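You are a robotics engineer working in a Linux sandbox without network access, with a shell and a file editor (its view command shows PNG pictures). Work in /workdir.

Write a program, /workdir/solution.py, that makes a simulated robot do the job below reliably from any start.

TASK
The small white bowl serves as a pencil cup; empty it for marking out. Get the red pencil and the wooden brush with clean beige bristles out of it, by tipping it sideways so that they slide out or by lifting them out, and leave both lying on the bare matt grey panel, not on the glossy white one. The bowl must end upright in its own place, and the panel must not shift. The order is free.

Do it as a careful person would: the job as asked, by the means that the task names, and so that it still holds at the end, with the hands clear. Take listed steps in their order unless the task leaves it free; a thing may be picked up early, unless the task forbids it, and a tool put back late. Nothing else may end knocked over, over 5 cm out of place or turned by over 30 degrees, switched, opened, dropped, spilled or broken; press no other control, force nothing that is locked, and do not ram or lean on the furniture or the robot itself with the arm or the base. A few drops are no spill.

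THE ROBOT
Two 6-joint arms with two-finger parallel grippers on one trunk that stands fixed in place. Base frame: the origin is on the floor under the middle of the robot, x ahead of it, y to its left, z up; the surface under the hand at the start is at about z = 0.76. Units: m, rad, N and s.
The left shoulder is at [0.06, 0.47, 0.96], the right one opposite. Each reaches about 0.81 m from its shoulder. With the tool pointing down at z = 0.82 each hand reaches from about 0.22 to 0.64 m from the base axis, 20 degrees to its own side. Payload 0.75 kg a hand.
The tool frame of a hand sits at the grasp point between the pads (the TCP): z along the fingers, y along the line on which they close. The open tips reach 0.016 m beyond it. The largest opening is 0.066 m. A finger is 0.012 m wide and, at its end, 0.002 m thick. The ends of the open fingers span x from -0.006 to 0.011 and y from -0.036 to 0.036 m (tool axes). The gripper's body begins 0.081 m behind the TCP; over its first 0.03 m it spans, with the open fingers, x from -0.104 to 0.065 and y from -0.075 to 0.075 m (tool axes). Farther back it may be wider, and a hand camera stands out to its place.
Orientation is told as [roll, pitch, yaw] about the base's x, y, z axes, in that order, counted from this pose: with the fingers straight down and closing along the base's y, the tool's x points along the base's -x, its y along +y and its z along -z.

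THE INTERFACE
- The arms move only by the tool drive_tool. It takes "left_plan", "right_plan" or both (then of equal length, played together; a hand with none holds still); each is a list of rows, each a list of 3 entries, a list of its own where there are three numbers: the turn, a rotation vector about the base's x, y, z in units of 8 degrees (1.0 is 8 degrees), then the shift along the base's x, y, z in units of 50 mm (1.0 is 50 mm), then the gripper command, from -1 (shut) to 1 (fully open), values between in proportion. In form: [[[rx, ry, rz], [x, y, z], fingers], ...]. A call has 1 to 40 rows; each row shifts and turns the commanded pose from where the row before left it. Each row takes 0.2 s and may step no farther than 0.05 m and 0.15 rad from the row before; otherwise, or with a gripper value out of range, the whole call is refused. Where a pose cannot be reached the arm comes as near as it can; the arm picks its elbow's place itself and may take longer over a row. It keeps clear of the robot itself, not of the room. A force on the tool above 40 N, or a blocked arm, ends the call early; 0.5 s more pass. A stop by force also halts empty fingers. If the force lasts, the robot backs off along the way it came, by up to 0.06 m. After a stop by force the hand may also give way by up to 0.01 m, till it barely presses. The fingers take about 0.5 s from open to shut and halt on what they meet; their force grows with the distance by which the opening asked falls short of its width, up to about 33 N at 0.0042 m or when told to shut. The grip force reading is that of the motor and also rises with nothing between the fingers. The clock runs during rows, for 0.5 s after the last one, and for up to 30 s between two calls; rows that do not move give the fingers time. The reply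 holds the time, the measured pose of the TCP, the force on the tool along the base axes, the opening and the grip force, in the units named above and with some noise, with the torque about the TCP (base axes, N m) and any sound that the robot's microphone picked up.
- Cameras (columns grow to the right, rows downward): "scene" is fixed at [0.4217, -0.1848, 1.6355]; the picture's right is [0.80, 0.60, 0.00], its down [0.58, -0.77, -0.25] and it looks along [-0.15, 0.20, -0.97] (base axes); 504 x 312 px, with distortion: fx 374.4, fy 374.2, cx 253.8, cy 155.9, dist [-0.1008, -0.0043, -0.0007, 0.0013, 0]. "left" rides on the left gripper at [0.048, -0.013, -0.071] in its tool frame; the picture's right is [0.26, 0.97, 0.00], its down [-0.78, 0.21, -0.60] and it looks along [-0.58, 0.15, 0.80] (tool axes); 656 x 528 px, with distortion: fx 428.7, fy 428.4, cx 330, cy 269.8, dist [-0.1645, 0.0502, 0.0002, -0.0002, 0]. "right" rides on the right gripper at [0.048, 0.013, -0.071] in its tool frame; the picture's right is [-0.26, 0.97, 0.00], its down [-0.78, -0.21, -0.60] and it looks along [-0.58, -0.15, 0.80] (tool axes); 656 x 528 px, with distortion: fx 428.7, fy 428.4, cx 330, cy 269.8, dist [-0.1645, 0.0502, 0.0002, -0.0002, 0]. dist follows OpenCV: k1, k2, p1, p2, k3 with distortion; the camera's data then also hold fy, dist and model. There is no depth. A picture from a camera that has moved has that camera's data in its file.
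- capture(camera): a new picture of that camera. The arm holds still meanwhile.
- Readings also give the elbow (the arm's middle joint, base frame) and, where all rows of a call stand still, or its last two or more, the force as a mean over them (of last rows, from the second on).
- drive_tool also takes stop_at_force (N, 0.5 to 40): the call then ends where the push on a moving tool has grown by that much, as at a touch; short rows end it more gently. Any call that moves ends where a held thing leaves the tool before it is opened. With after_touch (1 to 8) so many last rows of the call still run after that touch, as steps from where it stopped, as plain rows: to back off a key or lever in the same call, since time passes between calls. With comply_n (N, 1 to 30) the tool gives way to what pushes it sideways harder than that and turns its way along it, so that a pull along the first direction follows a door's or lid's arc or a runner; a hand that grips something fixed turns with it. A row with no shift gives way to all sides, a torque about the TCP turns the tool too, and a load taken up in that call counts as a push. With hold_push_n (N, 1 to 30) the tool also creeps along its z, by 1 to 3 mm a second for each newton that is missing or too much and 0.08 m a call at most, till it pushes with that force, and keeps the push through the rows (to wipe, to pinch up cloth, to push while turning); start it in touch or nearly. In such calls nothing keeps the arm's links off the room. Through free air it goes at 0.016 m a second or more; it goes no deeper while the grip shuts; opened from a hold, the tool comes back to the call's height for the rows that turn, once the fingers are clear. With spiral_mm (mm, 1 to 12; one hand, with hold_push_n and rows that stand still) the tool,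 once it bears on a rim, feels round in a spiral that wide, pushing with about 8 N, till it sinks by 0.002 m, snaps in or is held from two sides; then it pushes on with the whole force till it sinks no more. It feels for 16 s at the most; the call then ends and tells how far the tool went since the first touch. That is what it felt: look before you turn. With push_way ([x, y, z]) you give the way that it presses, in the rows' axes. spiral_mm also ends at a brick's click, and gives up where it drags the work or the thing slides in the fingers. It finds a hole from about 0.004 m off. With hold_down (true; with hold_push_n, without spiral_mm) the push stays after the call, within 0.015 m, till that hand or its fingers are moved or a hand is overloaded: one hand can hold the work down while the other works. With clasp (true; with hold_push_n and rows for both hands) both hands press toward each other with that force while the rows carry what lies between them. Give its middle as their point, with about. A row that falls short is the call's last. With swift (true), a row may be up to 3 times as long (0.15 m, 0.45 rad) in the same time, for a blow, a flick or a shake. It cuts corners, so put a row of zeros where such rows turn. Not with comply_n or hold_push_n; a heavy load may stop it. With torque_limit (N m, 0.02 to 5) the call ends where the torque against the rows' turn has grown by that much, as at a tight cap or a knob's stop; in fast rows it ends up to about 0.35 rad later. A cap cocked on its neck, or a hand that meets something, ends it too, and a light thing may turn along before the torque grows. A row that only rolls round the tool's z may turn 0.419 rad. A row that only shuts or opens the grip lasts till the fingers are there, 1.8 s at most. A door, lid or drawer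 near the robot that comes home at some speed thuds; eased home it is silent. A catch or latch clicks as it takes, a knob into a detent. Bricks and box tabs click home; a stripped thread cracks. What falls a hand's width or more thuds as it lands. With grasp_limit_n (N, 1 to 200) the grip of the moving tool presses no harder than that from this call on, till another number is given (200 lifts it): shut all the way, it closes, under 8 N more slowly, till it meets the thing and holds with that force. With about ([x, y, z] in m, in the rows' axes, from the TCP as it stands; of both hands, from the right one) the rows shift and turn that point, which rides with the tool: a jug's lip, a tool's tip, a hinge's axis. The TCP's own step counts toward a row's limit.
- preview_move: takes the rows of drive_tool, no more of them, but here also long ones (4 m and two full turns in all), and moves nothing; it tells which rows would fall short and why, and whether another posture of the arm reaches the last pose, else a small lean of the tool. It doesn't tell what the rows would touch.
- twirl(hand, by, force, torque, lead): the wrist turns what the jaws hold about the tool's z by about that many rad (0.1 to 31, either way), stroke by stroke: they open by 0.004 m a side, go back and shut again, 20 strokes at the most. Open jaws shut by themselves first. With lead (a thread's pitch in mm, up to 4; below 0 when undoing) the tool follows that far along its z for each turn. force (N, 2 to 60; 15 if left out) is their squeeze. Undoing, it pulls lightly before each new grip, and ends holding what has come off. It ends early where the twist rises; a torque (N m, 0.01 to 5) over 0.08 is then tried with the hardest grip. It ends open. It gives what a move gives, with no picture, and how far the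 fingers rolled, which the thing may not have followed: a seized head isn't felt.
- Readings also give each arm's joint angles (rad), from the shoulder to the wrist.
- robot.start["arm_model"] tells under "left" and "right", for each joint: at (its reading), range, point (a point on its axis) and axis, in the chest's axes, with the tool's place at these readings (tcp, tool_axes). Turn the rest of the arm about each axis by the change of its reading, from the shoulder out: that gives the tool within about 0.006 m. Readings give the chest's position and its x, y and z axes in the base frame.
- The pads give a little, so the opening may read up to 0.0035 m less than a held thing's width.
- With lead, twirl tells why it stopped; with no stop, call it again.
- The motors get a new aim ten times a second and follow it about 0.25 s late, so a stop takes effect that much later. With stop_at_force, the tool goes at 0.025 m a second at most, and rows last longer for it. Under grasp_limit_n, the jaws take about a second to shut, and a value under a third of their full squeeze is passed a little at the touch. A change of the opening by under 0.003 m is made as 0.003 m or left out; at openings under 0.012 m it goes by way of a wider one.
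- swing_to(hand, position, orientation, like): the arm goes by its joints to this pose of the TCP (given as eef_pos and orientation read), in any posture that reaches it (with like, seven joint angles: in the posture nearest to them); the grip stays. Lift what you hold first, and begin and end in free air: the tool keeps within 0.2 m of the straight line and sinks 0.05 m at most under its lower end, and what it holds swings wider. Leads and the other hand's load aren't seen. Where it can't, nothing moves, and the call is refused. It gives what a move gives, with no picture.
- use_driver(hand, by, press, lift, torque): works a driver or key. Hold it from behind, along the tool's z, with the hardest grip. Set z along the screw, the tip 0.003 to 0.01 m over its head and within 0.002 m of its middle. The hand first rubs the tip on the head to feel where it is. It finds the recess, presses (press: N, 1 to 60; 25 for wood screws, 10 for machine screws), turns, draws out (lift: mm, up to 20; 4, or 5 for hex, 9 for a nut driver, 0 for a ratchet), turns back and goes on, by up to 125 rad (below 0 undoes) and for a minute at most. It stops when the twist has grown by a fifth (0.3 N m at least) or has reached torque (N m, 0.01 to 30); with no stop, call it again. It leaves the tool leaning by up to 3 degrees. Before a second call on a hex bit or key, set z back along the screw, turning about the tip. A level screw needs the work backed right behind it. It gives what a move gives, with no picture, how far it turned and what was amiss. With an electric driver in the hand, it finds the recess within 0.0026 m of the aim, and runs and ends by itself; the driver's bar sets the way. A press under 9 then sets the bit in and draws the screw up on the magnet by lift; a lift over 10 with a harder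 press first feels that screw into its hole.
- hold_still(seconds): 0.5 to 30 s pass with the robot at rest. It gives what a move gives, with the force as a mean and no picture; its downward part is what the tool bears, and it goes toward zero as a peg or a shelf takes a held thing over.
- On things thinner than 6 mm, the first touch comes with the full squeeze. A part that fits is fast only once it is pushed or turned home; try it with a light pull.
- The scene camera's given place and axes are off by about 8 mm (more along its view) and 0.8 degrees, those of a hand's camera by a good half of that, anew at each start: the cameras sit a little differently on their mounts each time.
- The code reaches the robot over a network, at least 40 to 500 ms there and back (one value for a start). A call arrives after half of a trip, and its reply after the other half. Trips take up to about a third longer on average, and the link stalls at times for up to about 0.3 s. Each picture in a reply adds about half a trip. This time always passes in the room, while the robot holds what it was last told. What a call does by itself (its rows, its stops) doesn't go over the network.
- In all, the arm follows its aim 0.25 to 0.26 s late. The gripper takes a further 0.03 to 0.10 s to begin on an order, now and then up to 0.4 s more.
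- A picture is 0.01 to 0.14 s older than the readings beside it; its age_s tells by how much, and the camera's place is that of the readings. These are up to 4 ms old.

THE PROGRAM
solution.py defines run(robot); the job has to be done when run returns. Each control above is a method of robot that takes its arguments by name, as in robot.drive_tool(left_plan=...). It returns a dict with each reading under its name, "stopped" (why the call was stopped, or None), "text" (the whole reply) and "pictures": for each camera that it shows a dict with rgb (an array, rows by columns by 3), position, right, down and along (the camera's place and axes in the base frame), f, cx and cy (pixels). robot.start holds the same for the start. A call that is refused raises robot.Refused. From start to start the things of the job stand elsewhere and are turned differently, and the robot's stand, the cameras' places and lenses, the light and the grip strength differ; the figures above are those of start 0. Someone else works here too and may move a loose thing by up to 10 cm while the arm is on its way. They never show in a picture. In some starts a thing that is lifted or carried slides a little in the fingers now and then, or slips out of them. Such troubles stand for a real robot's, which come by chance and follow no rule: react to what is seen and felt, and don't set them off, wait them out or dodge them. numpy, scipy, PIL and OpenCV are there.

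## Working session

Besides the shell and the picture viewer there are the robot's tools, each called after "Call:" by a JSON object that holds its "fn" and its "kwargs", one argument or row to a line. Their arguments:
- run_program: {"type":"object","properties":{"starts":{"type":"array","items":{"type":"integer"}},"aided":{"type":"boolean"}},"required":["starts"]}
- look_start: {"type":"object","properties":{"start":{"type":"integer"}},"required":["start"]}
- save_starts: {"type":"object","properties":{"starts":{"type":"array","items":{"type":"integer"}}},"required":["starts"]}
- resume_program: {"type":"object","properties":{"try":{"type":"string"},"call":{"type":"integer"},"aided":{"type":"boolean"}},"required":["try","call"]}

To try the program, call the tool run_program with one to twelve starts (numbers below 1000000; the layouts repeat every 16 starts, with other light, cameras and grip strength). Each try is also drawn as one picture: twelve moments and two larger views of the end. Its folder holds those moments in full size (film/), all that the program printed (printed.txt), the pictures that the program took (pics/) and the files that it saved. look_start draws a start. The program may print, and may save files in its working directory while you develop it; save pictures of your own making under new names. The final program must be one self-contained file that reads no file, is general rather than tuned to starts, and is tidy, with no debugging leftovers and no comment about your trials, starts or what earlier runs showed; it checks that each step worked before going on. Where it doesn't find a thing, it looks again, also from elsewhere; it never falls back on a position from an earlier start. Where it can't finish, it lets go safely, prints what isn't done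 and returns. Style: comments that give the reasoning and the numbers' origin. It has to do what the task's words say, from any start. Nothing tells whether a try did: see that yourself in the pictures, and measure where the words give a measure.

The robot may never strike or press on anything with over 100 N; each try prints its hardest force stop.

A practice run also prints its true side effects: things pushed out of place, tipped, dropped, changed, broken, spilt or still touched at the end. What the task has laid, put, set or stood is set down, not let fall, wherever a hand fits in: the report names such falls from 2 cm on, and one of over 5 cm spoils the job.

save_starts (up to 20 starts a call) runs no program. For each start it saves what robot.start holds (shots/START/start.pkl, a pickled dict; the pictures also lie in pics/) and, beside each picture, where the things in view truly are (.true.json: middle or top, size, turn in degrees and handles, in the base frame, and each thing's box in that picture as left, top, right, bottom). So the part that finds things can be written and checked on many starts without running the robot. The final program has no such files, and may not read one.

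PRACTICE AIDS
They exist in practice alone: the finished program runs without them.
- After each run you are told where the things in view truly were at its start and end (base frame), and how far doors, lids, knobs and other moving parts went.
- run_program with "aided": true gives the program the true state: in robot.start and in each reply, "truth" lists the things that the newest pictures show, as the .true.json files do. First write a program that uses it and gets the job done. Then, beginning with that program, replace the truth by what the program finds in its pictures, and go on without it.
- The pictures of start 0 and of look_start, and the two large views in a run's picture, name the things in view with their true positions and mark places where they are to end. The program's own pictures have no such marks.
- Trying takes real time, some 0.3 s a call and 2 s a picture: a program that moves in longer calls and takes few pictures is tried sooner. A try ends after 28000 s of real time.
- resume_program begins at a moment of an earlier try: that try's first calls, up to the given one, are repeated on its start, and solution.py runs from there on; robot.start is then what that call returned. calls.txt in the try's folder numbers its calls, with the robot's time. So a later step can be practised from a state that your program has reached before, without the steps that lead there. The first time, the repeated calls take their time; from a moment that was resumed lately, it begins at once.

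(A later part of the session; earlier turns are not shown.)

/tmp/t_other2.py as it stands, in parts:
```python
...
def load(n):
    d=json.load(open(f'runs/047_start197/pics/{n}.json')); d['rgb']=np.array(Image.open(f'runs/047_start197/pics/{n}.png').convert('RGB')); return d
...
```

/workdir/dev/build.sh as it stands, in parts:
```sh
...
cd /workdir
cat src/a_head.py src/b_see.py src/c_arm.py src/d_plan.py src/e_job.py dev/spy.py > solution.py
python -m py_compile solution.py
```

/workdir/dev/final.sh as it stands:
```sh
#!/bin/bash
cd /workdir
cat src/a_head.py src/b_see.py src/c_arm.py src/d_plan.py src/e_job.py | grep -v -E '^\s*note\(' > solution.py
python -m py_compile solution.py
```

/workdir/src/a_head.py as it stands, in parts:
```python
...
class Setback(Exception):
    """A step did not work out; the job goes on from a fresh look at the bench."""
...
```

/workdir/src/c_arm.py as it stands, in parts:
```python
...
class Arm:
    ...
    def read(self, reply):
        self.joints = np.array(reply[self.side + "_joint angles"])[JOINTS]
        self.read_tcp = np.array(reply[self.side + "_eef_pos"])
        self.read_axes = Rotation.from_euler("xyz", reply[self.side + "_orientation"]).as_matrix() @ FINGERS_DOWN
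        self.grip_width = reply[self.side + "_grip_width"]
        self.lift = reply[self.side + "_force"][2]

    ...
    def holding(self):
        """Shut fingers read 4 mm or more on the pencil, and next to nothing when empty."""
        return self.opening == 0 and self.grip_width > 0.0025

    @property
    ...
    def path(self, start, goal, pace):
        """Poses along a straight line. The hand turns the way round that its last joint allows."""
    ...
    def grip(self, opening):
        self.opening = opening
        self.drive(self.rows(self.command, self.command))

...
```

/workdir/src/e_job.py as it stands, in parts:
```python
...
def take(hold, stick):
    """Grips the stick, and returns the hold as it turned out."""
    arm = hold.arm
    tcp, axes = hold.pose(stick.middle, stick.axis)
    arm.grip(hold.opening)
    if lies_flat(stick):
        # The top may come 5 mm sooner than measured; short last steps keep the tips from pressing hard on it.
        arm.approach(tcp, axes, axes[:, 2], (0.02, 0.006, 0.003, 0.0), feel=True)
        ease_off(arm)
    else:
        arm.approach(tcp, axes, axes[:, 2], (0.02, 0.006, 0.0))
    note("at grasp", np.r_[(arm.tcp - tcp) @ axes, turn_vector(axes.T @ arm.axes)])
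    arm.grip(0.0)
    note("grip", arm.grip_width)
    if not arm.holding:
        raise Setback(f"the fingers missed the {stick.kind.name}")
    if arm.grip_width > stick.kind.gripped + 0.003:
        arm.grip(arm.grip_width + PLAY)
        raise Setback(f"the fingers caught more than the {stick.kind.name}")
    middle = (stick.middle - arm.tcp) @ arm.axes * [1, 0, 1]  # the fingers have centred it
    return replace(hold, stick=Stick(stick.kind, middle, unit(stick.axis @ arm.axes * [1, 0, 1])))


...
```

```bash
cd /workdir && python - <<'E'
import pickle,glob,os,numpy as np
start,log=pickle.load(open('runs/052_start213/log.pkl','rb'))
for n in range(50,56):
    name,k,r=log[n-1]
    if name!='capture': print(n,name,list(k),r['left_eef_pos'],r['left_grip_width'],r['left_grip_force'],r['stopped'],[l for l in r['text'].split('\n') if 'heard' in l])
W=[]
for d in sorted(glob.glob('runs/0[2-5]*_start*')):
    if not os.path.exists(d+'/notes.txt'): continue
    for l in open(d+'/notes.txt'):
        w=l.split()
        if len(w)==3 and w[1]=='grip': W.append((float(w[2]),d[5:],w[0]))
W.sort(); print(W[:22]); print(np.histogram([w[0]*1e3 for w in W],np.arange(0,9,0.5)))
# readings with shut, empty fingers (after a slip)
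E=[]
for d in sorted(glob.glob('runs/0[2-5]*_start*')):
    if not os.path.exists(d+'/log.pkl') or 'left the tool' not in open(d+'/notes.txt').read(): continue
    start,log=pickle.load(open(d+'/log.pkl','rb'))
    for i,(name,k,r) in enumerate(log):
        if isinstance(r,dict) and 'left the tool' in str(r.get('stopped')):
            s='left' if 'left_plan' in k else 'right'
            E.append((d[5:],r[s+'_grip_width'],[x[2][s+'_grip_width'] for x in log[i+1:i+2] if x[0]=='drive_tool']))
print(E)
E
```

```text
50 drive_tool ['left_plan'] [0.4873, 0.1843, 0.8199] 0.0178 0.1 None []
51 drive_tool ['left_plan'] [0.4879, 0.1859, 0.8129] 0.0178 0.0 None []
52 drive_tool ['left_plan'] [0.4875, 0.186, 0.8118] 0.0024 33.5 None []
53 drive_tool ['left_plan'] [0.4881, 0.1867, 0.9038] 0.0024 32.6 None []
54 drive_tool ['left_plan'] [0.3096, 0.4705, 1.0057] 0.0661 0.1 None ['heard: thud']
[(0.0, '026_start7', '100'), (0.0, '027_start999999', '72'), (0.0024, '052_start213', '52'), (0.0033, '027_start2', '56'), (0.0035, '041_start159', '400'), (0.0037, '026_start0', '55'), (0.004, '051_start197', '52'), (0.0043, '052_start208', '52'), (0.0044, '027_start999999', '154'), (0.0044, '052_start223', '83'), (0.0046, '027_start69', '56'), (0.0046, '043_start149', '99'), (0.0046, '052_start229', '52'), (0.0047, '043_start159', '96'), (0.0047, '052_start224', '52'), (0.0048, '034_start143', '126'), (0.0048, '034_start69', '53'), (0.0048, '034_start999999', '82'), (0.0048, '035_start16', '58'), (0.0048, '043_start132', '144'), (0.0049, '035_start117', '58'), (0.0049, '052_start117', '52')]
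(array([ 2,  0,  0,  0,  1,  0,  1,  2,  4, 13, 31, 39, 55,  0,  0,  0,  0]), array([0. , 0.5, 1. , 1.5, 2. , 2.5, 3. , 3.5, 4. , 4.5, 5. , 5.5, 6. ,
       6.5, 7. , 7.5, 8. , 8.5]))
[('026_start56', 0.0, [0.0]), ('027_start4', 0.0, [0.0]), ('027_start56', 0.0, [0.0]), ('028_start7', 0.0, [0.0]), ('029_start7', 0.0, [0.0]), ('029_start7', 0.0, [0.0]), ('035_start100', 0.0, [0.0]), ('035_start100', 0.0, [0.0]), ('041_start149', 0.0, [0.0]), ('043_start159', 0.0, [0.0]), ('044_start148', 0.0, [0.0]), ('052_start212', 0.0, [0.0]), ('052_start212', 0.0, [0.0]), ('052_start223', 0.0, [0.0]), ('052_start245', 0.0, [0.0])]
```

```bash
cd /workdir && ls runs/052_start213/pics | grep png | sed -n 12,22p | tr '\n' ' '; python - <<'E'
from PIL import Image
import glob
fs=sorted(glob.glob('runs/052_start213/pics/*.png'))
left=[f for f in fs if 'left' in f]; sc=[f for f in fs if 'scene' in f]
W=Image.new('RGB',(1512,528+468))
W.paste(Image.open(left[12]),(0,0)); W.paste(Image.open(left[13]),(756,0)); print(left[12],left[13],sc[2],sc[3])
for j,f in enumerate(sc[2:4]): W.paste(Image.open(f).convert('RGB').resize((756,468),Image.LANCZOS),(j*756,528))
W.save('view/s213.png')
E
```

```text
044_scene.png 047_left.png 049_left.png 052_left.png 054_left.png 057_left.png 059_left.png 069_scene.png 072_left.png 075_left.png 077_left.png runs/052_start213/pics/057_left.png runs/052_start213/pics/059_left.png runs/052_start213/pics/044_scene.png runs/052_start213/pics/069_scene.png
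```

View /workdir/view/s213.png

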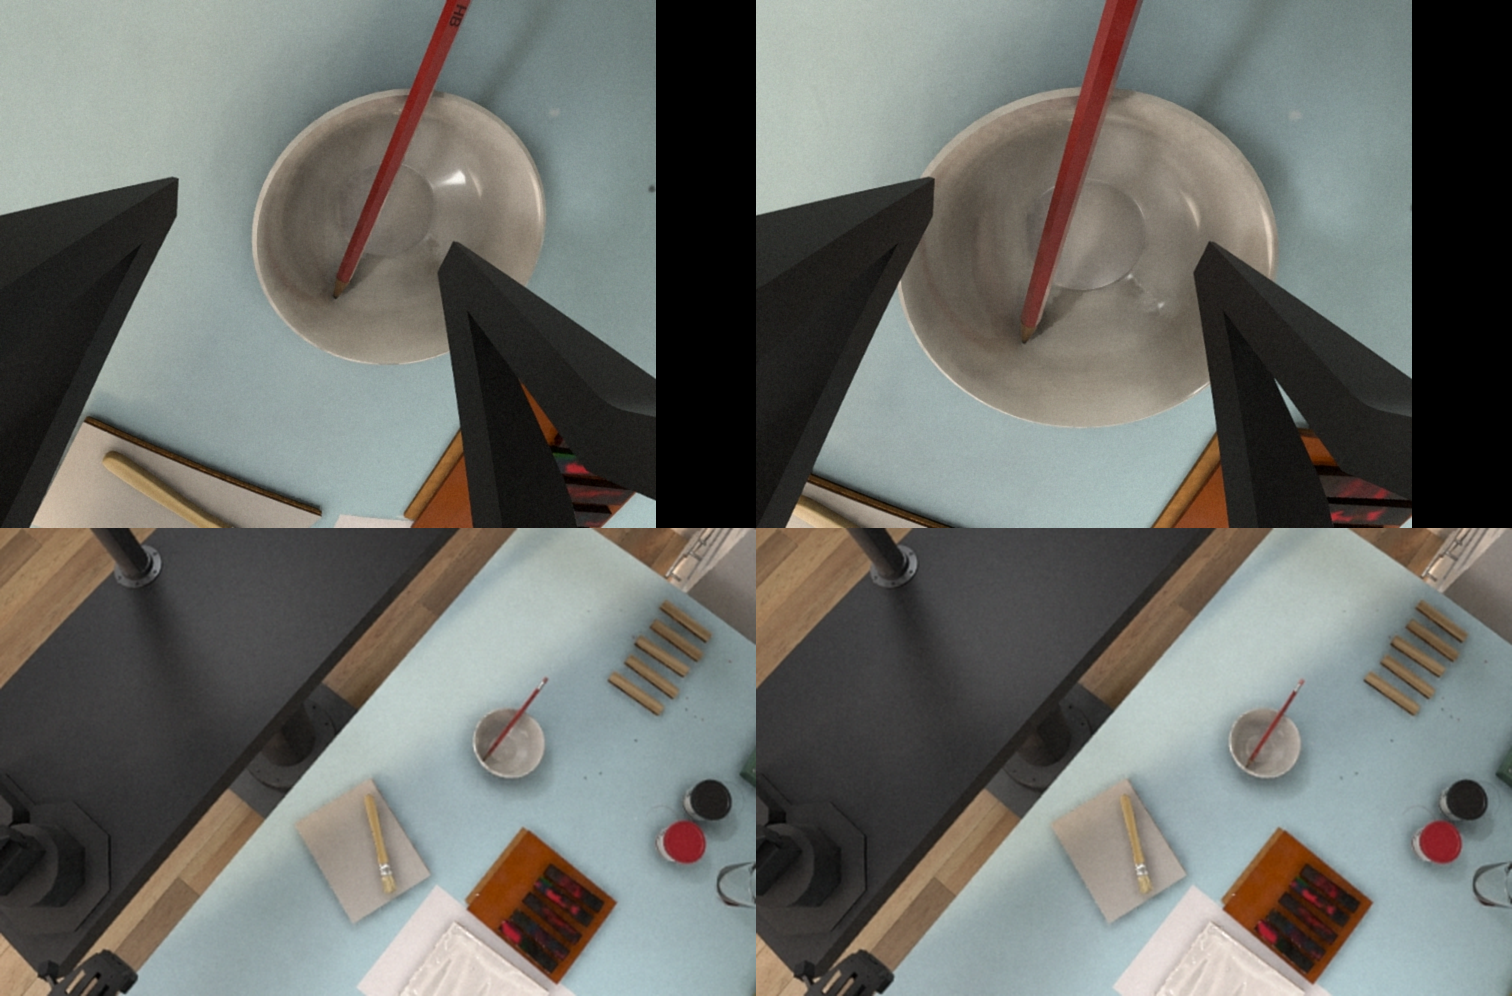

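```bash
cd /workdir && python - <<'E'
def sub(path, old, new):
    s=open(path).read(); assert s.count(old)==1,(path,old); open(path,'w').write(s.replace(old,new))
sub('src/c_arm.py','''        """Shut fingers read 4 mm or more on the pencil, and next to nothing when empty."""
        return self.opening == 0 and self.grip_width > 0.0025
''','''        """Shut fingers read 2 to 7 mm on the pencil, as their pads give, and nothing when empty."""
        return self.opening == 0 and self.grip_width > 0.001
''')
sub('src/e_job.py','''    if not arm.holding:
        raise Setback(f"the fingers missed the {stick.kind.name}")
''','''    if not arm.holding:
        arm.grip(hold.opening)  # so that nothing barely pinched goes up with them
        raise Setback(f"the fingers missed the {stick.kind.name}")
''')
E
dev/build.sh
cat > dev/scan.py <<'E'
"""Lists what is unusual in logged tries."""
import sys,re
for d in sys.argv[1:]:
    L=open(d+'/notes.txt').read().split('\n'); out=[]
    moves=sum(' at release' in l for l in L); finals=0; plan=''
    for l in L:
        w=l.split()
        if len(w)<2: continue
        if w[1]=='plan': plan=l
        if w[1]=='at' and w[2]=='release': finals+='final=True' in plan
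        if w[1]=='at' and w[2]=='grasp':
            c=float(re.search(r'c=([\d.]+)',plan)[1]); s=int(re.search(r' s=(-?\d+)',plan)[1])
            if c>6 or abs(s)>25: out.append(f'{w[0]} hard plan c={c} s={s}')
        if w[1] in('SETBACK','SOUND','seek','second'): out.append(l.strip()[:130])
        if w[1]=='grip' and float(w[2])<0.004: out.append(l.strip())
        if w[1]=='sighted':
            m=re.search(r'\] ([\d.]+) <',l)
            if not m or float(m[1])>5: out.append(l.strip()[:130])
        if 'Traceback' in l: out.append(l)
    print(d[5:],'moves',moves,'finals',finals,'' if finals==2 else '<<<<')
    for o in out: print('     ',o)
E
python dev/scan.py runs/052_*
```

```text
052_start117 moves 3 finals 2 
052_start152 moves 2 finals 2 
052_start207 moves 4 finals 2 
052_start208 moves 4 finals 2 
      77 SETBACK Setback('the pencil is no longer under the hand')
052_start212 moves 4 finals 2 
      25 SETBACK Setback('the left arm stopped: stopped in row 6 (left hand): the held thing left the tool; the commanded pose is now th
      72 SETBACK Setback('the brush is no longer under the hand')
      95 SETBACK Setback('the right arm stopped: stopped in row 33 (right hand): the held thing left the tool; the commanded pose is now
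052_start213 moves 3 finals 2 
      52 grip 0.0024
      52 SETBACK Setback('the fingers missed the pencil')
      54 SOUND heard: thud
052_start223 moves 4 finals 2 
      106 SETBACK Setback('the pencil is no longer under the hand')
      125 hard plan c=6.7 s=-31
      127 SETBACK Setback('the left arm stopped: stopped in row 8 (left hand): the held thing left the tool; the commanded pose is now t
      133 seek pencil [285.   30.  763.8] None
      135 seek pencil [454. 102. 811.] [pen [378.5  97.9 768. ] yaw 72.6 rise 0.0]
      153 hard plan c=9.5 s=-43
052_start224 moves 3 finals 2 
      77 SETBACK Setback('the pencil has moved')
052_start228 moves 5 finals 2 
      106 SETBACK Setback('the pencil is no longer under the hand')
052_start229 moves 3 finals 2 
052_start245 moves 3 finals 2 
      25 SETBACK Setback('the left arm stopped: stopped in row 8 (left hand): the held thing left the tool; the commanded pose is now th
      45 hard plan c=7.6 s=43
      93 sighted pencil None inf None
      99 SETBACK Setback('the brush has moved')
      106 sighted pencil None inf None
      108 sighted pencil None inf None
      110 sighted pencil None inf None
052_start261 moves 3 finals 2 
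```

Call:
{"fn": "run_program", "kwargs": {
  "starts": [277,293,240,256,244,260,239,255,200,216,214,220],
  "aided": false
}}

```text
start 277: the program ran to its end; ended at 190 s after 95 calls; force stops 0; side effects: none; picture: runs/053_start277/film.png
truly, at the start (base frame, m): pencil middle [0.485, 0.199, 0.81], turned -90.0 degrees; bare panel top [0.419, -0.128, 0.768], turned -111.0 degrees; paint brush middle [0.51, 0.199, 0.809], turned -93.0 degrees; small bowl middle [0.5, 0.16, 0.786], turned -90.0 degrees; bare panel middle [0.419, -0.128, 0.764], turned -109.0 degrees; unpainted slat middle [0.63, 0.4, 0.764], turned -89.0 degrees; unpainted slat middle [0.636, 0.448, 0.764], turned -90.0 degrees; unpainted slat middle [0.63, 0.496, 0.764], turned -87.0 degrees; unpainted slat middle [0.636, 0.544, 0.764], turned -90.0 degrees; glue brush middle [0.59, -0.363, 0.764], turned 38.0 degrees; red-blotched slat middle [0.732, 0.041, 0.772], turned -88.0 degrees; lid middle [0.83, 0.3, 0.806], turned -90.0 degrees; paper sheet middle [0.7, -0.2, 0.76], its own corners [[0.552, -0.095, 0.76], [0.552, -0.305, 0.761], [0.848, -0.305, 0.761], [0.849, -0.095, 0.76]], 100% lying open; lid middle [0.83, 0.21, 0.806], turned -90.0 degrees; unpainted slat middle [0.63, 0.592, 0.764], turned -91.0 degrees; glued panel middle [0.707, -0.193, 0.764], turned -88.0 degrees
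truly, at the end (base frame, m): pencil middle [0.408, -0.154, 0.772], turned 138.0 degrees; bare panel top [0.419, -0.128, 0.768], turned -111.0 degrees; paint brush middle [0.434, -0.094, 0.772], turned -35.0 degrees; round pebble middle [0.55, -0.506, 0.769], turned -29.0 degrees; small long pebble middle [0.55, -0.478, 0.766], turned -166.0 degrees; speckled round pebble middle [0.55, -0.523, 0.767], turned -142.0 degrees; chipped pebble middle [0.556, -0.49, 0.768], turned 111.0 degrees; small veined round pebble middle [0.549, -0.537, 0.767], turned -80.0 degrees; speckled round pebble middle [0.55, -0.555, 0.767], turned 147.0 degrees; small veined angular pebble middle [0.565, -0.48, 0.767], turned 22.0 degrees; round pebble middle [0.545, -0.574, 0.77], turned 125.0 degrees; speckled long pebble middle [0.562, -0.529, 0.766], turned 34.0 degrees; veined angular pebble middle [0.569, -0.514, 0.767], turned 40.0 degrees; speckled round pebble middle [0.565, -0.544, 0.77], turned -163.0 degrees; large angular pebble middle [0.579, -0.491, 0.771], turned -136.0 degrees; speckled round pebble middle [0.547, -0.596, 0.768], turned -159.0 degrees
The pencil lies on the grey panel.
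The brush lies on the grey panel.

start 293: the program ran to its end; ended at 171 s after 95 calls; force stops 0; side effects: none; picture: runs/053_start293/film.png
truly, at the start (base frame, m): pencil middle [0.485, 0.199, 0.81], turned -90.0 degrees; bare panel top [0.419, -0.128, 0.768], turned -112.0 degrees; paint brush middle [0.51, 0.199, 0.809], turned -93.0 degrees; bare panel middle [0.419, -0.128, 0.764], turned -110.0 degrees; small bowl middle [0.5, 0.16, 0.786], turned -90.0 degrees; unpainted slat middle [0.63, 0.4, 0.764], turned -89.0 degrees; unpainted slat middle [0.636, 0.448, 0.764], turned -90.0 degrees; unpainted slat middle [0.63, 0.496, 0.764], turned -87.0 degrees; unpainted slat middle [0.636, 0.544, 0.764], turned -90.0 degrees; glue brush middle [0.59, -0.363, 0.764], turned 38.0 degrees; painted board middle [0.705, -0.014, 0.764], turned -91.0 degrees; paper sheet middle [0.7, -0.2, 0.76], its own corners [[0.551, -0.095, 0.76], [0.551, -0.305, 0.761], [0.848, -0.305, 0.761], [0.848, -0.095, 0.76]], 100% lying open; glued panel middle [0.707, -0.193, 0.764], turned -88.0 degrees; unpainted slat middle [0.63, 0.592, 0.764], turned -91.0 degrees; red-tipped slat middle [0.727, -0.082, 0.772], turned -92.0 degrees; blue-dabbed slat middle [0.731, -0.055, 0.772], turned -91.0 degrees
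truly, at the end (base frame, m): pencil middle [0.409, -0.156, 0.772], turned 139.0 degrees; bare panel top [0.419, -0.128, 0.768], turned -112.0 degrees; paint brush middle [0.435, -0.101, 0.772], turned -38.0 degrees; veined round pebble middle [0.541, -0.49, 0.767], turned 66.0 degrees; round pebble middle [0.55, -0.506, 0.769], turned -29.0 degrees; small long pebble middle [0.55, -0.478, 0.766], turned -166.0 degrees; speckled round pebble middle [0.549, -0.523, 0.767], turned -142.0 degrees; chipped pebble middle [0.556, -0.49, 0.768], turned 111.0 degrees; small veined round pebble middle [0.549, -0.537, 0.767], turned -80.0 degrees; speckled round pebble middle [0.55, -0.555, 0.767], turned 147.0 degrees; small veined angular pebble middle [0.565, -0.48, 0.767], turned 22.0 degrees; round pebble middle [0.545, -0.574, 0.77], turned 125.0 degrees; speckled long pebble middle [0.562, -0.53, 0.766], turned 34.0 degrees; veined angular pebble middle [0.568, -0.514, 0.767], turned 40.0 degrees; speckled round pebble middle [0.565, -0.544, 0.77], turned -163.0 degrees; large angular pebble middle [0.579, -0.491, 0.771], turned -136.0 degrees
The pencil lies on the grey panel.
The brush lies on the grey panel.

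start 240: the program ran to its end; ended at 186 s after 117 calls; force stops 0; side effects: none; picture: runs/053_start240/film.png
truly, at the start (base frame, m): pencil middle [0.435, 0.149, 0.81], turned -90.0 degrees; bare panel top [0.348, -0.121, 0.768], turned -72.0 degrees; paint brush middle [0.46, 0.149, 0.809], turned -93.0 degrees; bare panel middle [0.348, -0.121, 0.764], turned -70.0 degrees; small bowl middle [0.45, 0.11, 0.786], turned -90.0 degrees; unpainted slat middle [0.58, 0.35, 0.764], turned -89.0 degrees; painted board middle [0.655, -0.064, 0.764], turned -91.0 degrees; unpainted slat middle [0.586, 0.398, 0.764], turned -90.0 degrees; red-tipped slat middle [0.677, -0.132, 0.772], turned -92.0 degrees; blue-dabbed slat middle [0.681, -0.105, 0.772], turned -91.0 degrees; red-streaked slat middle [0.682, -0.072, 0.772], turned -92.0 degrees; pink-and-green slat middle [0.682, -0.039, 0.772], turned -90.0 degrees; red-blotched slat middle [0.682, -0.009, 0.772], turned -88.0 degrees; paper sheet middle [0.65, -0.25, 0.76], its own corners [[0.501, -0.145, 0.76], [0.501, -0.355, 0.761], [0.798, -0.355, 0.761], [0.798, -0.145, 0.76]], 100% lying open; unpainted slat middle [0.58, 0.446, 0.764], turned -87.0 degrees; glued panel middle [0.657, -0.243, 0.764], turned -88.0 degrees
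truly, at the end (base frame, m): pencil middle [0.353, -0.143, 0.772], turned 176.0 degrees; bare panel top [0.348, -0.121, 0.768], turned -72.0 degrees; paint brush middle [0.334, -0.097, 0.772], turned -6.0 degrees; veined round pebble middle [0.491, -0.54, 0.767], turned 66.0 degrees; small long pebble middle [0.5, -0.528, 0.766], turned -166.0 degrees; round pebble middle [0.5, -0.556, 0.769], turned -29.0 degrees; chipped pebble middle [0.506, -0.54, 0.768], turned 111.0 degrees; small veined angular pebble middle [0.515, -0.53, 0.767], turned 22.0 degrees; speckled round pebble middle [0.499, -0.573, 0.767], turned -142.0 degrees; small veined round pebble middle [0.499, -0.587, 0.767], turned -80.0 degrees; large angular pebble middle [0.529, -0.541, 0.771], turned -136.0 degrees; veined angular pebble middle [0.518, -0.564, 0.767], turned 40.0 degrees; speckled long pebble middle [0.512, -0.579, 0.766], turned 34.0 degrees; speckled round pebble middle [0.5, -0.605, 0.767], turned 147.0 degrees; speckled round pebble middle [0.515, -0.594, 0.77], turned -163.0 degrees; round pebble middle [0.495, -0.624, 0.77], turned 125.0 degrees
Setback: the left arm stopped: stopped in row 7 (left hand): the held thing left the tool; the commanded pose is now the measured one
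The pencil lies on the grey panel.
The brush lies on the grey panel.

start 256: the program ran to its end; ended at 188 s after 124 calls; force stops 0; side effects: none; picture: runs/053_start256/film.png
truly, at the start (base frame, m): pencil middle [0.435, 0.149, 0.81], turned -90.0 degrees; bare panel top [0.348, -0.121, 0.768], turned -72.0 degrees; paint brush middle [0.46, 0.149, 0.809], turned -93.0 degrees; bare panel middle [0.348, -0.121, 0.764], turned -70.0 degrees; unpainted slat middle [0.58, 0.35, 0.764], turned -89.0 degrees; unpainted slat middle [0.586, 0.398, 0.764], turned -90.0 degrees; small bowl middle [0.45, 0.11, 0.786], turned -90.0 degrees; unpainted slat middle [0.58, 0.446, 0.764], turned -87.0 degrees; unpainted slat middle [0.586, 0.494, 0.764], turned -90.0 degrees; unpainted slat middle [0.58, 0.542, 0.764], turned -91.0 degrees; lid middle [0.78, 0.25, 0.806], turned -90.0 degrees; painted board middle [0.655, -0.064, 0.764], turned -91.0 degrees; black paint pot middle [0.78, 0.25, 0.784], turned -90.0 degrees; red-streaked slat middle [0.682, -0.072, 0.772], turned -92.0 degrees; pink-and-green slat middle [0.682, -0.039, 0.772], turned -90.0 degrees; blue-dabbed slat middle [0.681, -0.105, 0.772], turned -91.0 degrees
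truly, at the end (base frame, m): pencil middle [0.359, -0.146, 0.772], turned -140.0 degrees; bare panel top [0.348, -0.121, 0.768], turned -72.0 degrees; paint brush middle [0.344, -0.098, 0.772], turned -140.0 degrees; veined round pebble middle [0.491, -0.54, 0.767], turned 66.0 degrees; small long pebble middle [0.5, -0.528, 0.766], turned -166.0 degrees; round pebble middle [0.5, -0.556, 0.769], turned -29.0 degrees; chipped pebble middle [0.506, -0.54, 0.768], turned 111.0 degrees; small veined angular pebble middle [0.515, -0.53, 0.767], turned 22.0 degrees; speckled round pebble middle [0.499, -0.573, 0.767], turned -142.0 degrees; small veined round pebble middle [0.499, -0.587, 0.767], turned -80.0 degrees; large angular pebble middle [0.529, -0.541, 0.771], turned -136.0 degrees; veined angular pebble middle [0.518, -0.564, 0.767], turned 40.0 degrees; speckled long pebble middle [0.512, -0.579, 0.766], turned 34.0 degrees; speckled round pebble middle [0.5, -0.605, 0.767], turned 147.0 degrees; speckled round pebble middle [0.515, -0.594, 0.77], turned -163.0 degrees; round pebble middle [0.495, -0.624, 0.77], turned 125.0 degrees
The pencil lies on the grey panel.
The brush lies on the grey panel.

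start 244: the program ran to its end; ended at 314 s after 185 calls; force stops 0; side effects: none; picture: runs/053_start244/film.png
truly, at the start (base frame, m): pencil middle [0.485, 0.199, 0.81], turned -90.0 degrees; bare panel top [0.437, -0.152, 0.768], turned -147.0 degrees; paint brush middle [0.51, 0.199, 0.809], turned -93.0 degrees; small bowl middle [0.5, 0.16, 0.786], turned -90.0 degrees; bare panel middle [0.437, -0.152, 0.764], turned -145.0 degrees; unpainted slat middle [0.63, 0.4, 0.764], turned -89.0 degrees; unpainted slat middle [0.636, 0.448, 0.764], turned -90.0 degrees; unpainted slat middle [0.636, 0.544, 0.764], turned -90.0 degrees; lid middle [0.83, 0.3, 0.806], turned -90.0 degrees; lid middle [0.83, 0.21, 0.806], turned -90.0 degrees; red-blotched slat middle [0.733, 0.041, 0.772], turned -88.0 degrees; black paint pot middle [0.83, 0.3, 0.784], turned -90.0 degrees; unpainted slat middle [0.63, 0.592, 0.764], turned -91.0 degrees; red paint pot middle [0.83, 0.21, 0.784], turned -90.0 degrees; pink-and-green slat middle [0.732, 0.011, 0.772], turned -90.0 degrees; painted board middle [0.705, -0.014, 0.764], turned -91.0 degrees
truly, at the end (base frame, m): pencil middle [0.453, -0.137, 0.772], turned -75.0 degrees; bare panel top [0.438, -0.152, 0.768], turned -147.0 degrees; paint brush middle [0.414, -0.17, 0.772], turned 106.0 degrees; veined round pebble middle [0.541, -0.49, 0.767], turned 66.0 degrees; round pebble middle [0.55, -0.506, 0.769], turned -29.0 degrees; small long pebble middle [0.55, -0.478, 0.766], turned -166.0 degrees; speckled round pebble middle [0.549, -0.523, 0.767], turned -142.0 degrees; chipped pebble middle [0.556, -0.49, 0.768], turned 111.0 degrees; small veined round pebble middle [0.549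, -0.537, 0.767], turned -80.0 degrees; speckled round pebble middle [0.55, -0.555, 0.767], turned 147.0 degrees; round pebble middle [0.545, -0.574, 0.77], turned 125.0 degrees; small veined angular pebble middle [0.565, -0.48, 0.767], turned 22.0 degrees; speckled long pebble middle [0.562, -0.53, 0.766], turned 34.0 degrees; veined angular pebble middle [0.568, -0.514, 0.767], turned 40.0 degrees; speckled round pebble middle [0.565, -0.544, 0.77], turned -163.0 degrees; speckled round pebble middle [0.547, -0.596, 0.768], turned -159.0 degrees
Setback: the left arm stopped: stopped in row 5 (left hand): the held thing left the tool; the commanded pose is now the measured one
Setback: the brush has moved
Setback: the right arm stopped: stopped in row 14 (right hand): the held thing left the tool; the commanded pose is now the measured one
The pencil lies on the grey panel.
The brush lies on the grey panel.

start 260: the program ran to its end; ended at 193 s after 124 calls; force stops 0; side effects: none; picture: runs/053_start260/film.png
truly, at the start (base frame, m): pencil middle [0.485, 0.199, 0.81], turned -90.0 degrees; bare panel top [0.437, -0.152, 0.768], turned -147.0 degrees; paint brush middle [0.51, 0.199, 0.809], turned -93.0 degrees; bare panel middle [0.437, -0.152, 0.764], turned -145.0 degrees; small bowl middle [0.5, 0.16, 0.786], turned -90.0 degrees; unpainted slat middle [0.63, 0.4, 0.764], turned -89.0 degrees; unpainted slat middle [0.636, 0.448, 0.764], turned -90.0 degrees; unpainted slat middle [0.63, 0.496, 0.764], turned -87.0 degrees; unpainted slat middle [0.636, 0.544, 0.764], turned -90.0 degrees; glue brush middle [0.59, -0.363, 0.764], turned 38.0 degrees; lid middle [0.83, 0.3, 0.806], turned -90.0 degrees
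truly, at the end (base frame, m): pencil middle [0.412, -0.169, 0.772], turned -74.0 degrees; bare panel top [0.437, -0.152, 0.768], turned -147.0 degrees; paint brush middle [0.453, -0.134, 0.772], turned -75.0 degrees; round pebble middle [0.55, -0.506, 0.769], turned -29.0 degrees; small long pebble middle [0.55, -0.478, 0.766], turned -166.0 degrees; speckled round pebble middle [0.55, -0.523, 0.767], turned -142.0 degrees; chipped pebble middle [0.556, -0.49, 0.768], turned 111.0 degrees; small veined round pebble middle [0.549, -0.537, 0.767], turned -80.0 degrees; speckled round pebble middle [0.55, -0.555, 0.767], turned 147.0 degrees; round pebble middle [0.545, -0.574, 0.77], turned 125.0 degrees; small veined angular pebble middle [0.565, -0.48, 0.767], turned 22.0 degrees; speckled long pebble middle [0.562, -0.529, 0.766], turned 34.0 degrees; veined angular pebble middle [0.569, -0.514, 0.767], turned 40.0 degrees; speckled round pebble middle [0.565, -0.544, 0.77], turned -163.0 degrees; speckled round pebble middle [0.547, -0.596, 0.768], turned -159.0 degrees; large angular pebble middle [0.579, -0.491, 0.771], turned -136.0 degrees
The pencil lies on the grey panel.
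The brush lies on the grey panel.

start 239: the program ran to its end; ended at 211 s after 139 calls; force stops 0; side effects: none; picture: runs/053_start239/film.png
truly, at the start (base frame, m): pencil middle [0.435, 0.149, 0.81], turned -90.0 degrees; bare panel top [0.415, -0.138, 0.768], turned 33.0 degrees; paint brush middle [0.46, 0.149, 0.809], turned -93.0 degrees; unpainted slat middle [0.58, 0.35, 0.764], turned -89.0 degrees; small bowl middle [0.45, 0.11, 0.786], turned -90.0 degrees; unpainted slat middle [0.586, 0.398, 0.764], turned -90.0 degrees; unpainted slat middle [0.58, 0.446, 0.764], turned -87.0 degrees; bare panel middle [0.415, -0.138, 0.764], turned 35.0 degrees; unpainted slat middle [0.586, 0.494, 0.764], turned -90.0 degrees; lid middle [0.78, 0.25, 0.806], turned -90.0 degrees; unpainted slat middle [0.58, 0.542, 0.764], turned -91.0 degrees; black paint pot middle [0.78, 0.25, 0.784], turned -90.0 degrees; lid middle [0.78, 0.16, 0.806], turned -90.0 degrees; red paint pot middle [0.78, 0.16, 0.784], turned -90.0 degrees; red-blotched slat middle [0.682, -0.009, 0.772], turned -88.0 degrees; pink-and-green slat middle [0.682, -0.039, 0.772], turned -90.0 degrees
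truly, at the end (base frame, m): pencil middle [0.402, -0.156, 0.772], turned -81.0 degrees; bare panel top [0.415, -0.138, 0.768], turned 33.0 degrees; paint brush middle [0.437, -0.128, 0.772], turned -76.0 degrees; veined round pebble middle [0.491, -0.54, 0.767], turned 66.0 degrees; small long pebble middle [0.5, -0.528, 0.766], turned -166.0 degrees; round pebble middle [0.5, -0.556, 0.769], turned -29.0 degrees; chipped pebble middle [0.506, -0.54, 0.768], turned 111.0 degrees; small veined angular pebble middle [0.515, -0.53, 0.767], turned 22.0 degrees; speckled round pebble middle [0.499, -0.573, 0.767], turned -142.0 degrees; small veined round pebble middle [0.499, -0.587, 0.767], turned -80.0 degrees; large angular pebble middle [0.529, -0.541, 0.771], turned -136.0 degrees; veined angular pebble middle [0.518, -0.564, 0.767], turned 40.0 degrees; speckled long pebble middle [0.512, -0.579, 0.766], turned 34.0 degrees; speckled round pebble middle [0.5, -0.605, 0.767], turned 147.0 degrees; speckled round pebble middle [0.515, -0.594, 0.77], turned -163.0 degrees; round pebble middle [0.495, -0.624, 0.77], turned 125.0 degrees
Setback: the pencil is no longer under the hand
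The pencil lies on the grey panel.
The brush lies on the grey panel.

start 255: the program ran to its end; ended at 186 s after 124 calls; force stops 0; side effects: none; picture: runs/053_start255/film.png
truly, at the start (base frame, m): pencil middle [0.435, 0.149, 0.81], turned -90.0 degrees; bare panel top [0.415, -0.138, 0.768], turned 33.0 degrees; paint brush middle [0.46, 0.149, 0.809], turned -93.0 degrees; small bowl middle [0.45, 0.11, 0.786], turned -90.0 degrees; bare panel middle [0.415, -0.138, 0.764], turned 35.0 degrees; unpainted slat middle [0.58, 0.35, 0.764], turned -89.0 degrees; unpainted slat middle [0.586, 0.398, 0.764], turned -90.0 degrees; unpainted slat middle [0.58, 0.446, 0.764], turned -87.0 degrees; painted board middle [0.655, -0.064, 0.764], turned -91.0 degrees; red-tipped slat middle [0.677, -0.132, 0.772], turned -92.0 degrees; blue-dabbed slat middle [0.681, -0.105, 0.772], turned -91.0 degrees; paper sheet middle [0.65, -0.25, 0.76], its own corners [[0.501, -0.145, 0.76], [0.501, -0.355, 0.761], [0.798, -0.355, 0.761], [0.798, -0.145, 0.76]], 100% lying open; glued panel middle [0.657, -0.243, 0.764], turned -88.0 degrees; red-streaked slat middle [0.682, -0.072, 0.772], turned -92.0 degrees; red-blotched slat middle [0.682, -0.009, 0.772], turned -88.0 degrees; pink-and-green slat middle [0.682, -0.039, 0.772], turned -90.0 degrees
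truly, at the end (base frame, m): pencil middle [0.394, -0.159, 0.772], turned -76.0 degrees; bare panel top [0.415, -0.138, 0.768], turned 33.0 degrees; paint brush middle [0.435, -0.129, 0.772], turned -76.0 degrees; veined round pebble middle [0.491, -0.54, 0.767], turned 66.0 degrees; small long pebble middle [0.5, -0.528, 0.766], turned -166.0 degrees; round pebble middle [0.5, -0.556, 0.769], turned -29.0 degrees; chipped pebble middle [0.506, -0.54, 0.768], turned 111.0 degrees; small veined angular pebble middle [0.515, -0.53, 0.767], turned 22.0 degrees; speckled round pebble middle [0.499, -0.573, 0.767], turned -142.0 degrees; small veined round pebble middle [0.499, -0.587, 0.767], turned -80.0 degrees; large angular pebble middle [0.529, -0.541, 0.771], turned -136.0 degrees; veined angular pebble middle [0.518, -0.564, 0.767], turned 40.0 degrees; speckled long pebble middle [0.512, -0.579, 0.766], turned 34.0 degrees; speckled round pebble middle [0.5, -0.605, 0.767], turned 147.0 degrees; speckled round pebble middle [0.515, -0.594, 0.77], turned -163.0 degrees; round pebble middle [0.495, -0.624, 0.77], turned 125.0 degrees
The pencil lies on the grey panel.
The brush lies on the grey panel.

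start 200: the program ran to its end; ended at 102 s after 63 calls; force stops 0; side effects: none; picture: runs/053_start200/film.png
truly, at the start (base frame, m): pencil middle [0.435, 0.149, 0.81], turned -90.0 degrees; bare panel top [0.352, -0.099, 0.768], turned 150.0 degrees; paint brush middle [0.46, 0.149, 0.809], turned -93.0 degrees; bare panel middle [0.352, -0.099, 0.764], turned 152.0 degrees; small bowl middle [0.45, 0.11, 0.786], turned -90.0 degrees; unpainted slat middle [0.58, 0.35, 0.764], turned -89.0 degrees; unpainted slat middle [0.586, 0.398, 0.764], turned -90.0 degrees; unpainted slat middle [0.58, 0.446, 0.764], turned -87.0 degrees; painted board middle [0.655, -0.064, 0.764], turned -91.0 degrees
truly, at the end (base frame, m): pencil middle [0.371, -0.11, 0.772], turned -91.0 degrees; bare panel top [0.352, -0.099, 0.768], turned 151.0 degrees; paint brush middle [0.319, -0.082, 0.772], turned -102.0 degrees; veined round pebble middle [0.491, -0.54, 0.767], turned 66.0 degrees; small long pebble middle [0.5, -0.528, 0.766], turned -166.0 degrees; round pebble middle [0.5, -0.556, 0.769], turned -29.0 degrees; chipped pebble middle [0.506, -0.54, 0.768], turned 111.0 degrees; small veined angular pebble middle [0.515, -0.53, 0.767], turned 22.0 degrees; speckled round pebble middle [0.5, -0.573, 0.767], turned -142.0 degrees; small veined round pebble middle [0.499, -0.587, 0.767], turned -80.0 degrees; large angular pebble middle [0.529, -0.541, 0.771], turned -136.0 degrees; veined angular pebble middle [0.519, -0.564, 0.767], turned 40.0 degrees; speckled long pebble middle [0.512, -0.579, 0.766], turned 34.0 degrees; speckled round pebble middle [0.5, -0.605, 0.767], turned 147.0 degrees; speckled round pebble middle [0.515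, -0.594, 0.77], turned -163.0 degrees; round pebble middle [0.495, -0.624, 0.77], turned 125.0 degrees
The pencil lies on the grey panel.
The brush lies on the grey panel.

start 216: the program ran to its end; ended at 101 s after 63 calls; force stops 0; side effects: none; picture: runs/053_start216/film.png
truly, at the start (base frame, m): pencil middle [0.435, 0.149, 0.81], turned -90.0 degrees; bare panel top [0.352, -0.099, 0.768], turned 150.0 degrees; paint brush middle [0.46, 0.149, 0.809], turned -93.0 degrees; small bowl middle [0.45, 0.11, 0.786], turned -90.0 degrees; bare panel middle [0.352, -0.099, 0.764], turned 152.0 degrees; unpainted slat middle [0.58, 0.35, 0.764], turned -89.0 degrees; unpainted slat middle [0.586, 0.398, 0.764], turned -90.0 degrees; unpainted slat middle [0.58, 0.446, 0.764], turned -87.0 degrees; unpainted slat middle [0.586, 0.494, 0.764], turned -90.0 degrees; unpainted slat middle [0.58, 0.542, 0.764], turned -91.0 degrees; lid middle [0.78, 0.25, 0.806], turned -90.0 degrees; red-blotched slat middle [0.682, -0.009, 0.772], turned -88.0 degrees; lid middle [0.78, 0.16, 0.806], turned -90.0 degrees; black paint pot middle [0.78, 0.25, 0.784], turned -90.0 degrees; red paint pot middle [0.78, 0.16, 0.784], turned -90.0 degrees; pink-and-green slat middle [0.682, -0.039, 0.772], turned -90.0 degrees
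truly, at the end (base frame, m): pencil middle [0.364, -0.106, 0.772], turned -97.0 degrees; bare panel top [0.352, -0.099, 0.768], turned 150.0 degrees; paint brush middle [0.319, -0.08, 0.772], turned -103.0 degrees; veined round pebble middle [0.491, -0.54, 0.767], turned 66.0 degrees; small long pebble middle [0.5, -0.528, 0.766], turned -166.0 degrees; round pebble middle [0.5, -0.556, 0.769], turned -29.0 degrees; chipped pebble middle [0.506, -0.54, 0.768], turned 111.0 degrees; small veined angular pebble middle [0.515, -0.53, 0.767], turned 22.0 degrees; speckled round pebble middle [0.499, -0.573, 0.767], turned -142.0 degrees; small veined round pebble middle [0.499, -0.587, 0.767], turned -80.0 degrees; large angular pebble middle [0.529, -0.541, 0.771], turned -136.0 degrees; veined angular pebble middle [0.518, -0.564, 0.767], turned 40.0 degrees; speckled long pebble middle [0.512, -0.579, 0.766], turned 34.0 degrees; speckled round pebble middle [0.5, -0.605, 0.767], turned 147.0 degrees; speckled round pebble middle [0.515, -0.594, 0.77], turned -163.0 degrees; round pebble middle [0.495, -0.624, 0.77], turned 125.0 degrees
The pencil lies on the grey panel.
The brush lies on the grey panel.

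start 214: the program ran to its end; ended at 124 s after 63 calls; force stops 0; side effects: none; picture: runs/053_start214/film.png
truly, at the start (base frame, m): pencil middle [0.435, 0.099, 0.81], turned -90.0 degrees; bare panel top [0.362, -0.15, 0.768], turned -98.0 degrees; paint brush middle [0.46, 0.099, 0.809], turned -93.0 degrees; bare panel middle [0.362, -0.15, 0.764], turned -96.0 degrees; small bowl middle [0.45, 0.06, 0.786], turned -90.0 degrees; unpainted slat middle [0.58, 0.3, 0.764], turned -89.0 degrees; painted board middle [0.655, -0.114, 0.764], turned -91.0 degrees; unpainted slat middle [0.586, 0.348, 0.764], turned -90.0 degrees; red-tipped slat middle [0.677, -0.182, 0.772], turned -92.0 degrees; paper sheet middle [0.65, -0.3, 0.76], its own corners [[0.501, -0.195, 0.76], [0.501, -0.405, 0.761], [0.798, -0.405, 0.761], [0.798, -0.195, 0.76]], 100% lying open; glued panel middle [0.657, -0.293, 0.764], turned -88.0 degrees; blue-dabbed slat middle [0.681, -0.155, 0.772], turned -91.0 degrees; red-streaked slat middle [0.682, -0.122, 0.772], turned -92.0 degrees; pink-and-green slat middle [0.682, -0.089, 0.772], turned -90.0 degrees; glue brush middle [0.54, -0.463, 0.764], turned 38.0 degrees; unpainted slat middle [0.58, 0.396, 0.764], turned -87.0 degrees
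truly, at the end (base frame, m): pencil middle [0.35, -0.162, 0.772], turned -163.0 degrees; bare panel top [0.362, -0.15, 0.768], turned -98.0 degrees; paint brush middle [0.358, -0.117, 0.772], turned -164.0 degrees; veined round pebble middle [0.491, -0.59, 0.767], turned 66.0 degrees; chipped pebble middle [0.506, -0.59, 0.768], turned 111.0 degrees; round pebble middle [0.5, -0.606, 0.769], turned -29.0 degrees; small veined angular pebble middle [0.515, -0.58, 0.767], turned 22.0 degrees; speckled round pebble middle [0.499, -0.623, 0.767], turned -142.0 degrees; glue brush middle [0.54, -0.463, 0.764], turned 38.0 degrees; large angular pebble middle [0.529, -0.591, 0.771], turned -136.0 degrees; small veined round pebble middle [0.499, -0.637, 0.767], turned -80.0 degrees; veined angular pebble middle [0.518, -0.614, 0.767], turned 40.0 degrees; speckled long pebble middle [0.512, -0.629, 0.766], turned 34.0 degrees; speckled round pebble middle [0.5, -0.655, 0.767], turned 147.0 degrees; speckled round pebble middle [0.515, -0.644, 0.77], turned -163.0 degrees; long pebble middle [0.552, -0.58, 0.767], turned 14.0 degrees
The pencil lies on the grey panel.
The brush lies on the grey panel.

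start 220: the program ran to its end; ended at 107 s after 65 calls; force stops 0; side effects: none; picture: runs/053_start220/film.png
truly, at the start (base frame, m): pencil middle [0.435, 0.099, 0.81], turned -90.0 degrees; bare panel top [0.389, -0.119, 0.768], turned -6.0 degrees; paint brush middle [0.46, 0.099, 0.809], turned -93.0 degrees; bare panel middle [0.389, -0.119, 0.764], turned -4.0 degrees; small bowl middle [0.45, 0.06, 0.786], turned -90.0 degrees; unpainted slat middle [0.58, 0.3, 0.764], turned -89.0 degrees; painted board middle [0.655, -0.114, 0.764], turned -91.0 degrees; unpainted slat middle [0.586, 0.348, 0.764], turned -90.0 degrees; pink-and-green slat middle [0.682, -0.088, 0.772], turned -90.0 degrees; red-streaked slat middle [0.682, -0.122, 0.772], turned -92.0 degrees; red-blotched slat middle [0.682, -0.059, 0.772], turned -88.0 degrees; blue-dabbed slat middle [0.681, -0.155, 0.772], turned -91.0 degrees; red-tipped slat middle [0.677, -0.182, 0.772], turned -92.0 degrees; unpainted slat middle [0.58, 0.396, 0.764], turned -87.0 degrees; paper sheet middle [0.65, -0.3, 0.76], its own corners [[0.502, -0.195, 0.76], [0.502, -0.405, 0.761], [0.798, -0.405, 0.761], [0.799, -0.195, 0.76]], 100% lying open; glued panel middle [0.657, -0.293, 0.764], turned -88.0 degrees
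truly, at the end (base frame, m): pencil middle [0.415, -0.122, 0.772], turned -115.0 degrees; bare panel top [0.389, -0.119, 0.768], turned -6.0 degrees; paint brush middle [0.338, -0.113, 0.772], turned -95.0 degrees; veined round pebble middle [0.491, -0.59, 0.767], turned 66.0 degrees; chipped pebble middle [0.506, -0.59, 0.768], turned 111.0 degrees; round pebble middle [0.5, -0.606, 0.769], turned -29.0 degrees; small veined angular pebble middle [0.515, -0.58, 0.767], turned 22.0 degrees; glue brush middle [0.54, -0.463, 0.764], turned 38.0 degrees; speckled round pebble middle [0.5, -0.623, 0.767], turned -142.0 degrees; large angular pebble middle [0.529, -0.591, 0.771], turned -136.0 degrees; veined angular pebble middle [0.519, -0.614, 0.767], turned 40.0 degrees; small veined round pebble middle [0.499, -0.637, 0.767], turned -80.0 degrees; speckled long pebble middle [0.512, -0.629, 0.766], turned 34.0 degrees; speckled round pebble middle [0.5, -0.655, 0.767], turned 147.0 degrees; long pebble middle [0.552, -0.58, 0.767], turned 14.0 degrees; speckled round pebble middle [0.515, -0.644, 0.77], turned -163.0 degrees
The pencil lies on the grey panel.
The brush lies on the grey panel.
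```

```bash
cd /workdir && python dev/scan.py runs/053_*
```

```text
053_start200 moves 2 finals 2 
053_start214 moves 2 finals 2 
053_start216 moves 2 finals 2 
053_start220 moves 2 finals 2 
053_start239 moves 4 finals 2 
      107 SETBACK Setback('the pencil is no longer under the hand')
053_start240 moves 3 finals 2 
      25 SETBACK Setback('the left arm stopped: stopped in row 7 (left hand): the held thing left the tool; the commanded pose is now th
      45 hard plan c=5.5 s=33
053_start244 moves 4 finals 2 
      25 SETBACK Setback('the left arm stopped: stopped in row 5 (left hand): the held thing left the tool; the commanded pose is now th
      129 SETBACK Setback('the brush has moved')
      152 SOUND heard: thud
      152 SETBACK Setback('the right arm stopped: stopped in row 14 (right hand): the held thing left the tool; the commanded pose is no
053_start255 moves 4 finals 2 
053_start256 moves 4 finals 2 
053_start260 moves 4 finals 2 
053_start277 moves 3 finals 2 
053_start293 moves 3 finals 2 
```

```bash
cd /workdir && dev/final.sh && cp solution.py dev/final_v7.py && diff dev/final_v6.py solution.py; awk 'length>120' solution.py | wc -l; grep -n -E "note\(|open\(|pickle|truth" solution.py | grep -v sink_and_open; python -m pyflakes solution.py 2>&1 | head
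```

```text
447c447,448
<     return max(found, key=lambda s: s.length, default=None)
---
>     # The panel's brown side has the brush's colour too, but it is narrower: the most paint wins.
>     return max(found, key=lambda s: min(s.length, np.ptp(kind.paint)) * s.width, default=None)
511,512c512,513
<         """Shut fingers read 4 mm or more on the pencil, and next to nothing when empty."""
<         return self.opening == 0 and self.grip_width > 0.0025
---
>         """Shut fingers read 2 to 7 mm on the pencil, as their pads give, and nothing when empty."""
>         return self.opening == 0 and self.grip_width > 0.001
610c611
<         With `feel` it ends early if the fingertips meet a top, instead of pressing on it."""
---
>         With `feel` it ends early where the fingertips bear on a top and so stay a millimetre short."""
622c623
<             if feel and distance < stops[0] and self.bears:
---
>             if feel and distance < stops[0] and self.bears and (goal - self.read_tcp) @ direction > 0.001:
1030a1032
> MISFIT = 10  # the most that sightings may disagree, in standard errors; a stick at rest gives about 3
1077,1079c1079,1081
<             if sighting:
<                 seen[each].append(sighting)
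<                 sticks[each], _ = measure_stick(seen[each], bench.sticks[each])
---
>             stick, misfit = measure_stick(seen[each] + [sighting], bench.sticks[each]) if sighting else (None, np.inf)
>             if misfit <= MISFIT:
>                 sticks[each], seen[each] = stick, seen[each] + [sighting]
1104c1106
<         if misfit > 10:  # it counts in standard errors, and is about 3 for a stick at rest
---
>         if misfit > MISFIT:
1121d1122
<     arm.approach(tcp, axes, axes[:, 2], (0.02, 0.006, 0.0), feel=lies_flat(stick))
1122a1124,1125
>         # The top may come 5 mm sooner than measured; short last steps keep the tips from pressing hard on it.
>         arm.approach(tcp, axes, axes[:, 2], (0.02, 0.006, 0.003, 0.0), feel=True)
1123a1127,1128
>     else:
>         arm.approach(tcp, axes, axes[:, 2], (0.02, 0.006, 0.0))
1125a1131
>         arm.grip(hold.opening)  # so that nothing barely pinched goes up with them
0
python3.13: No module named pyflakes
```

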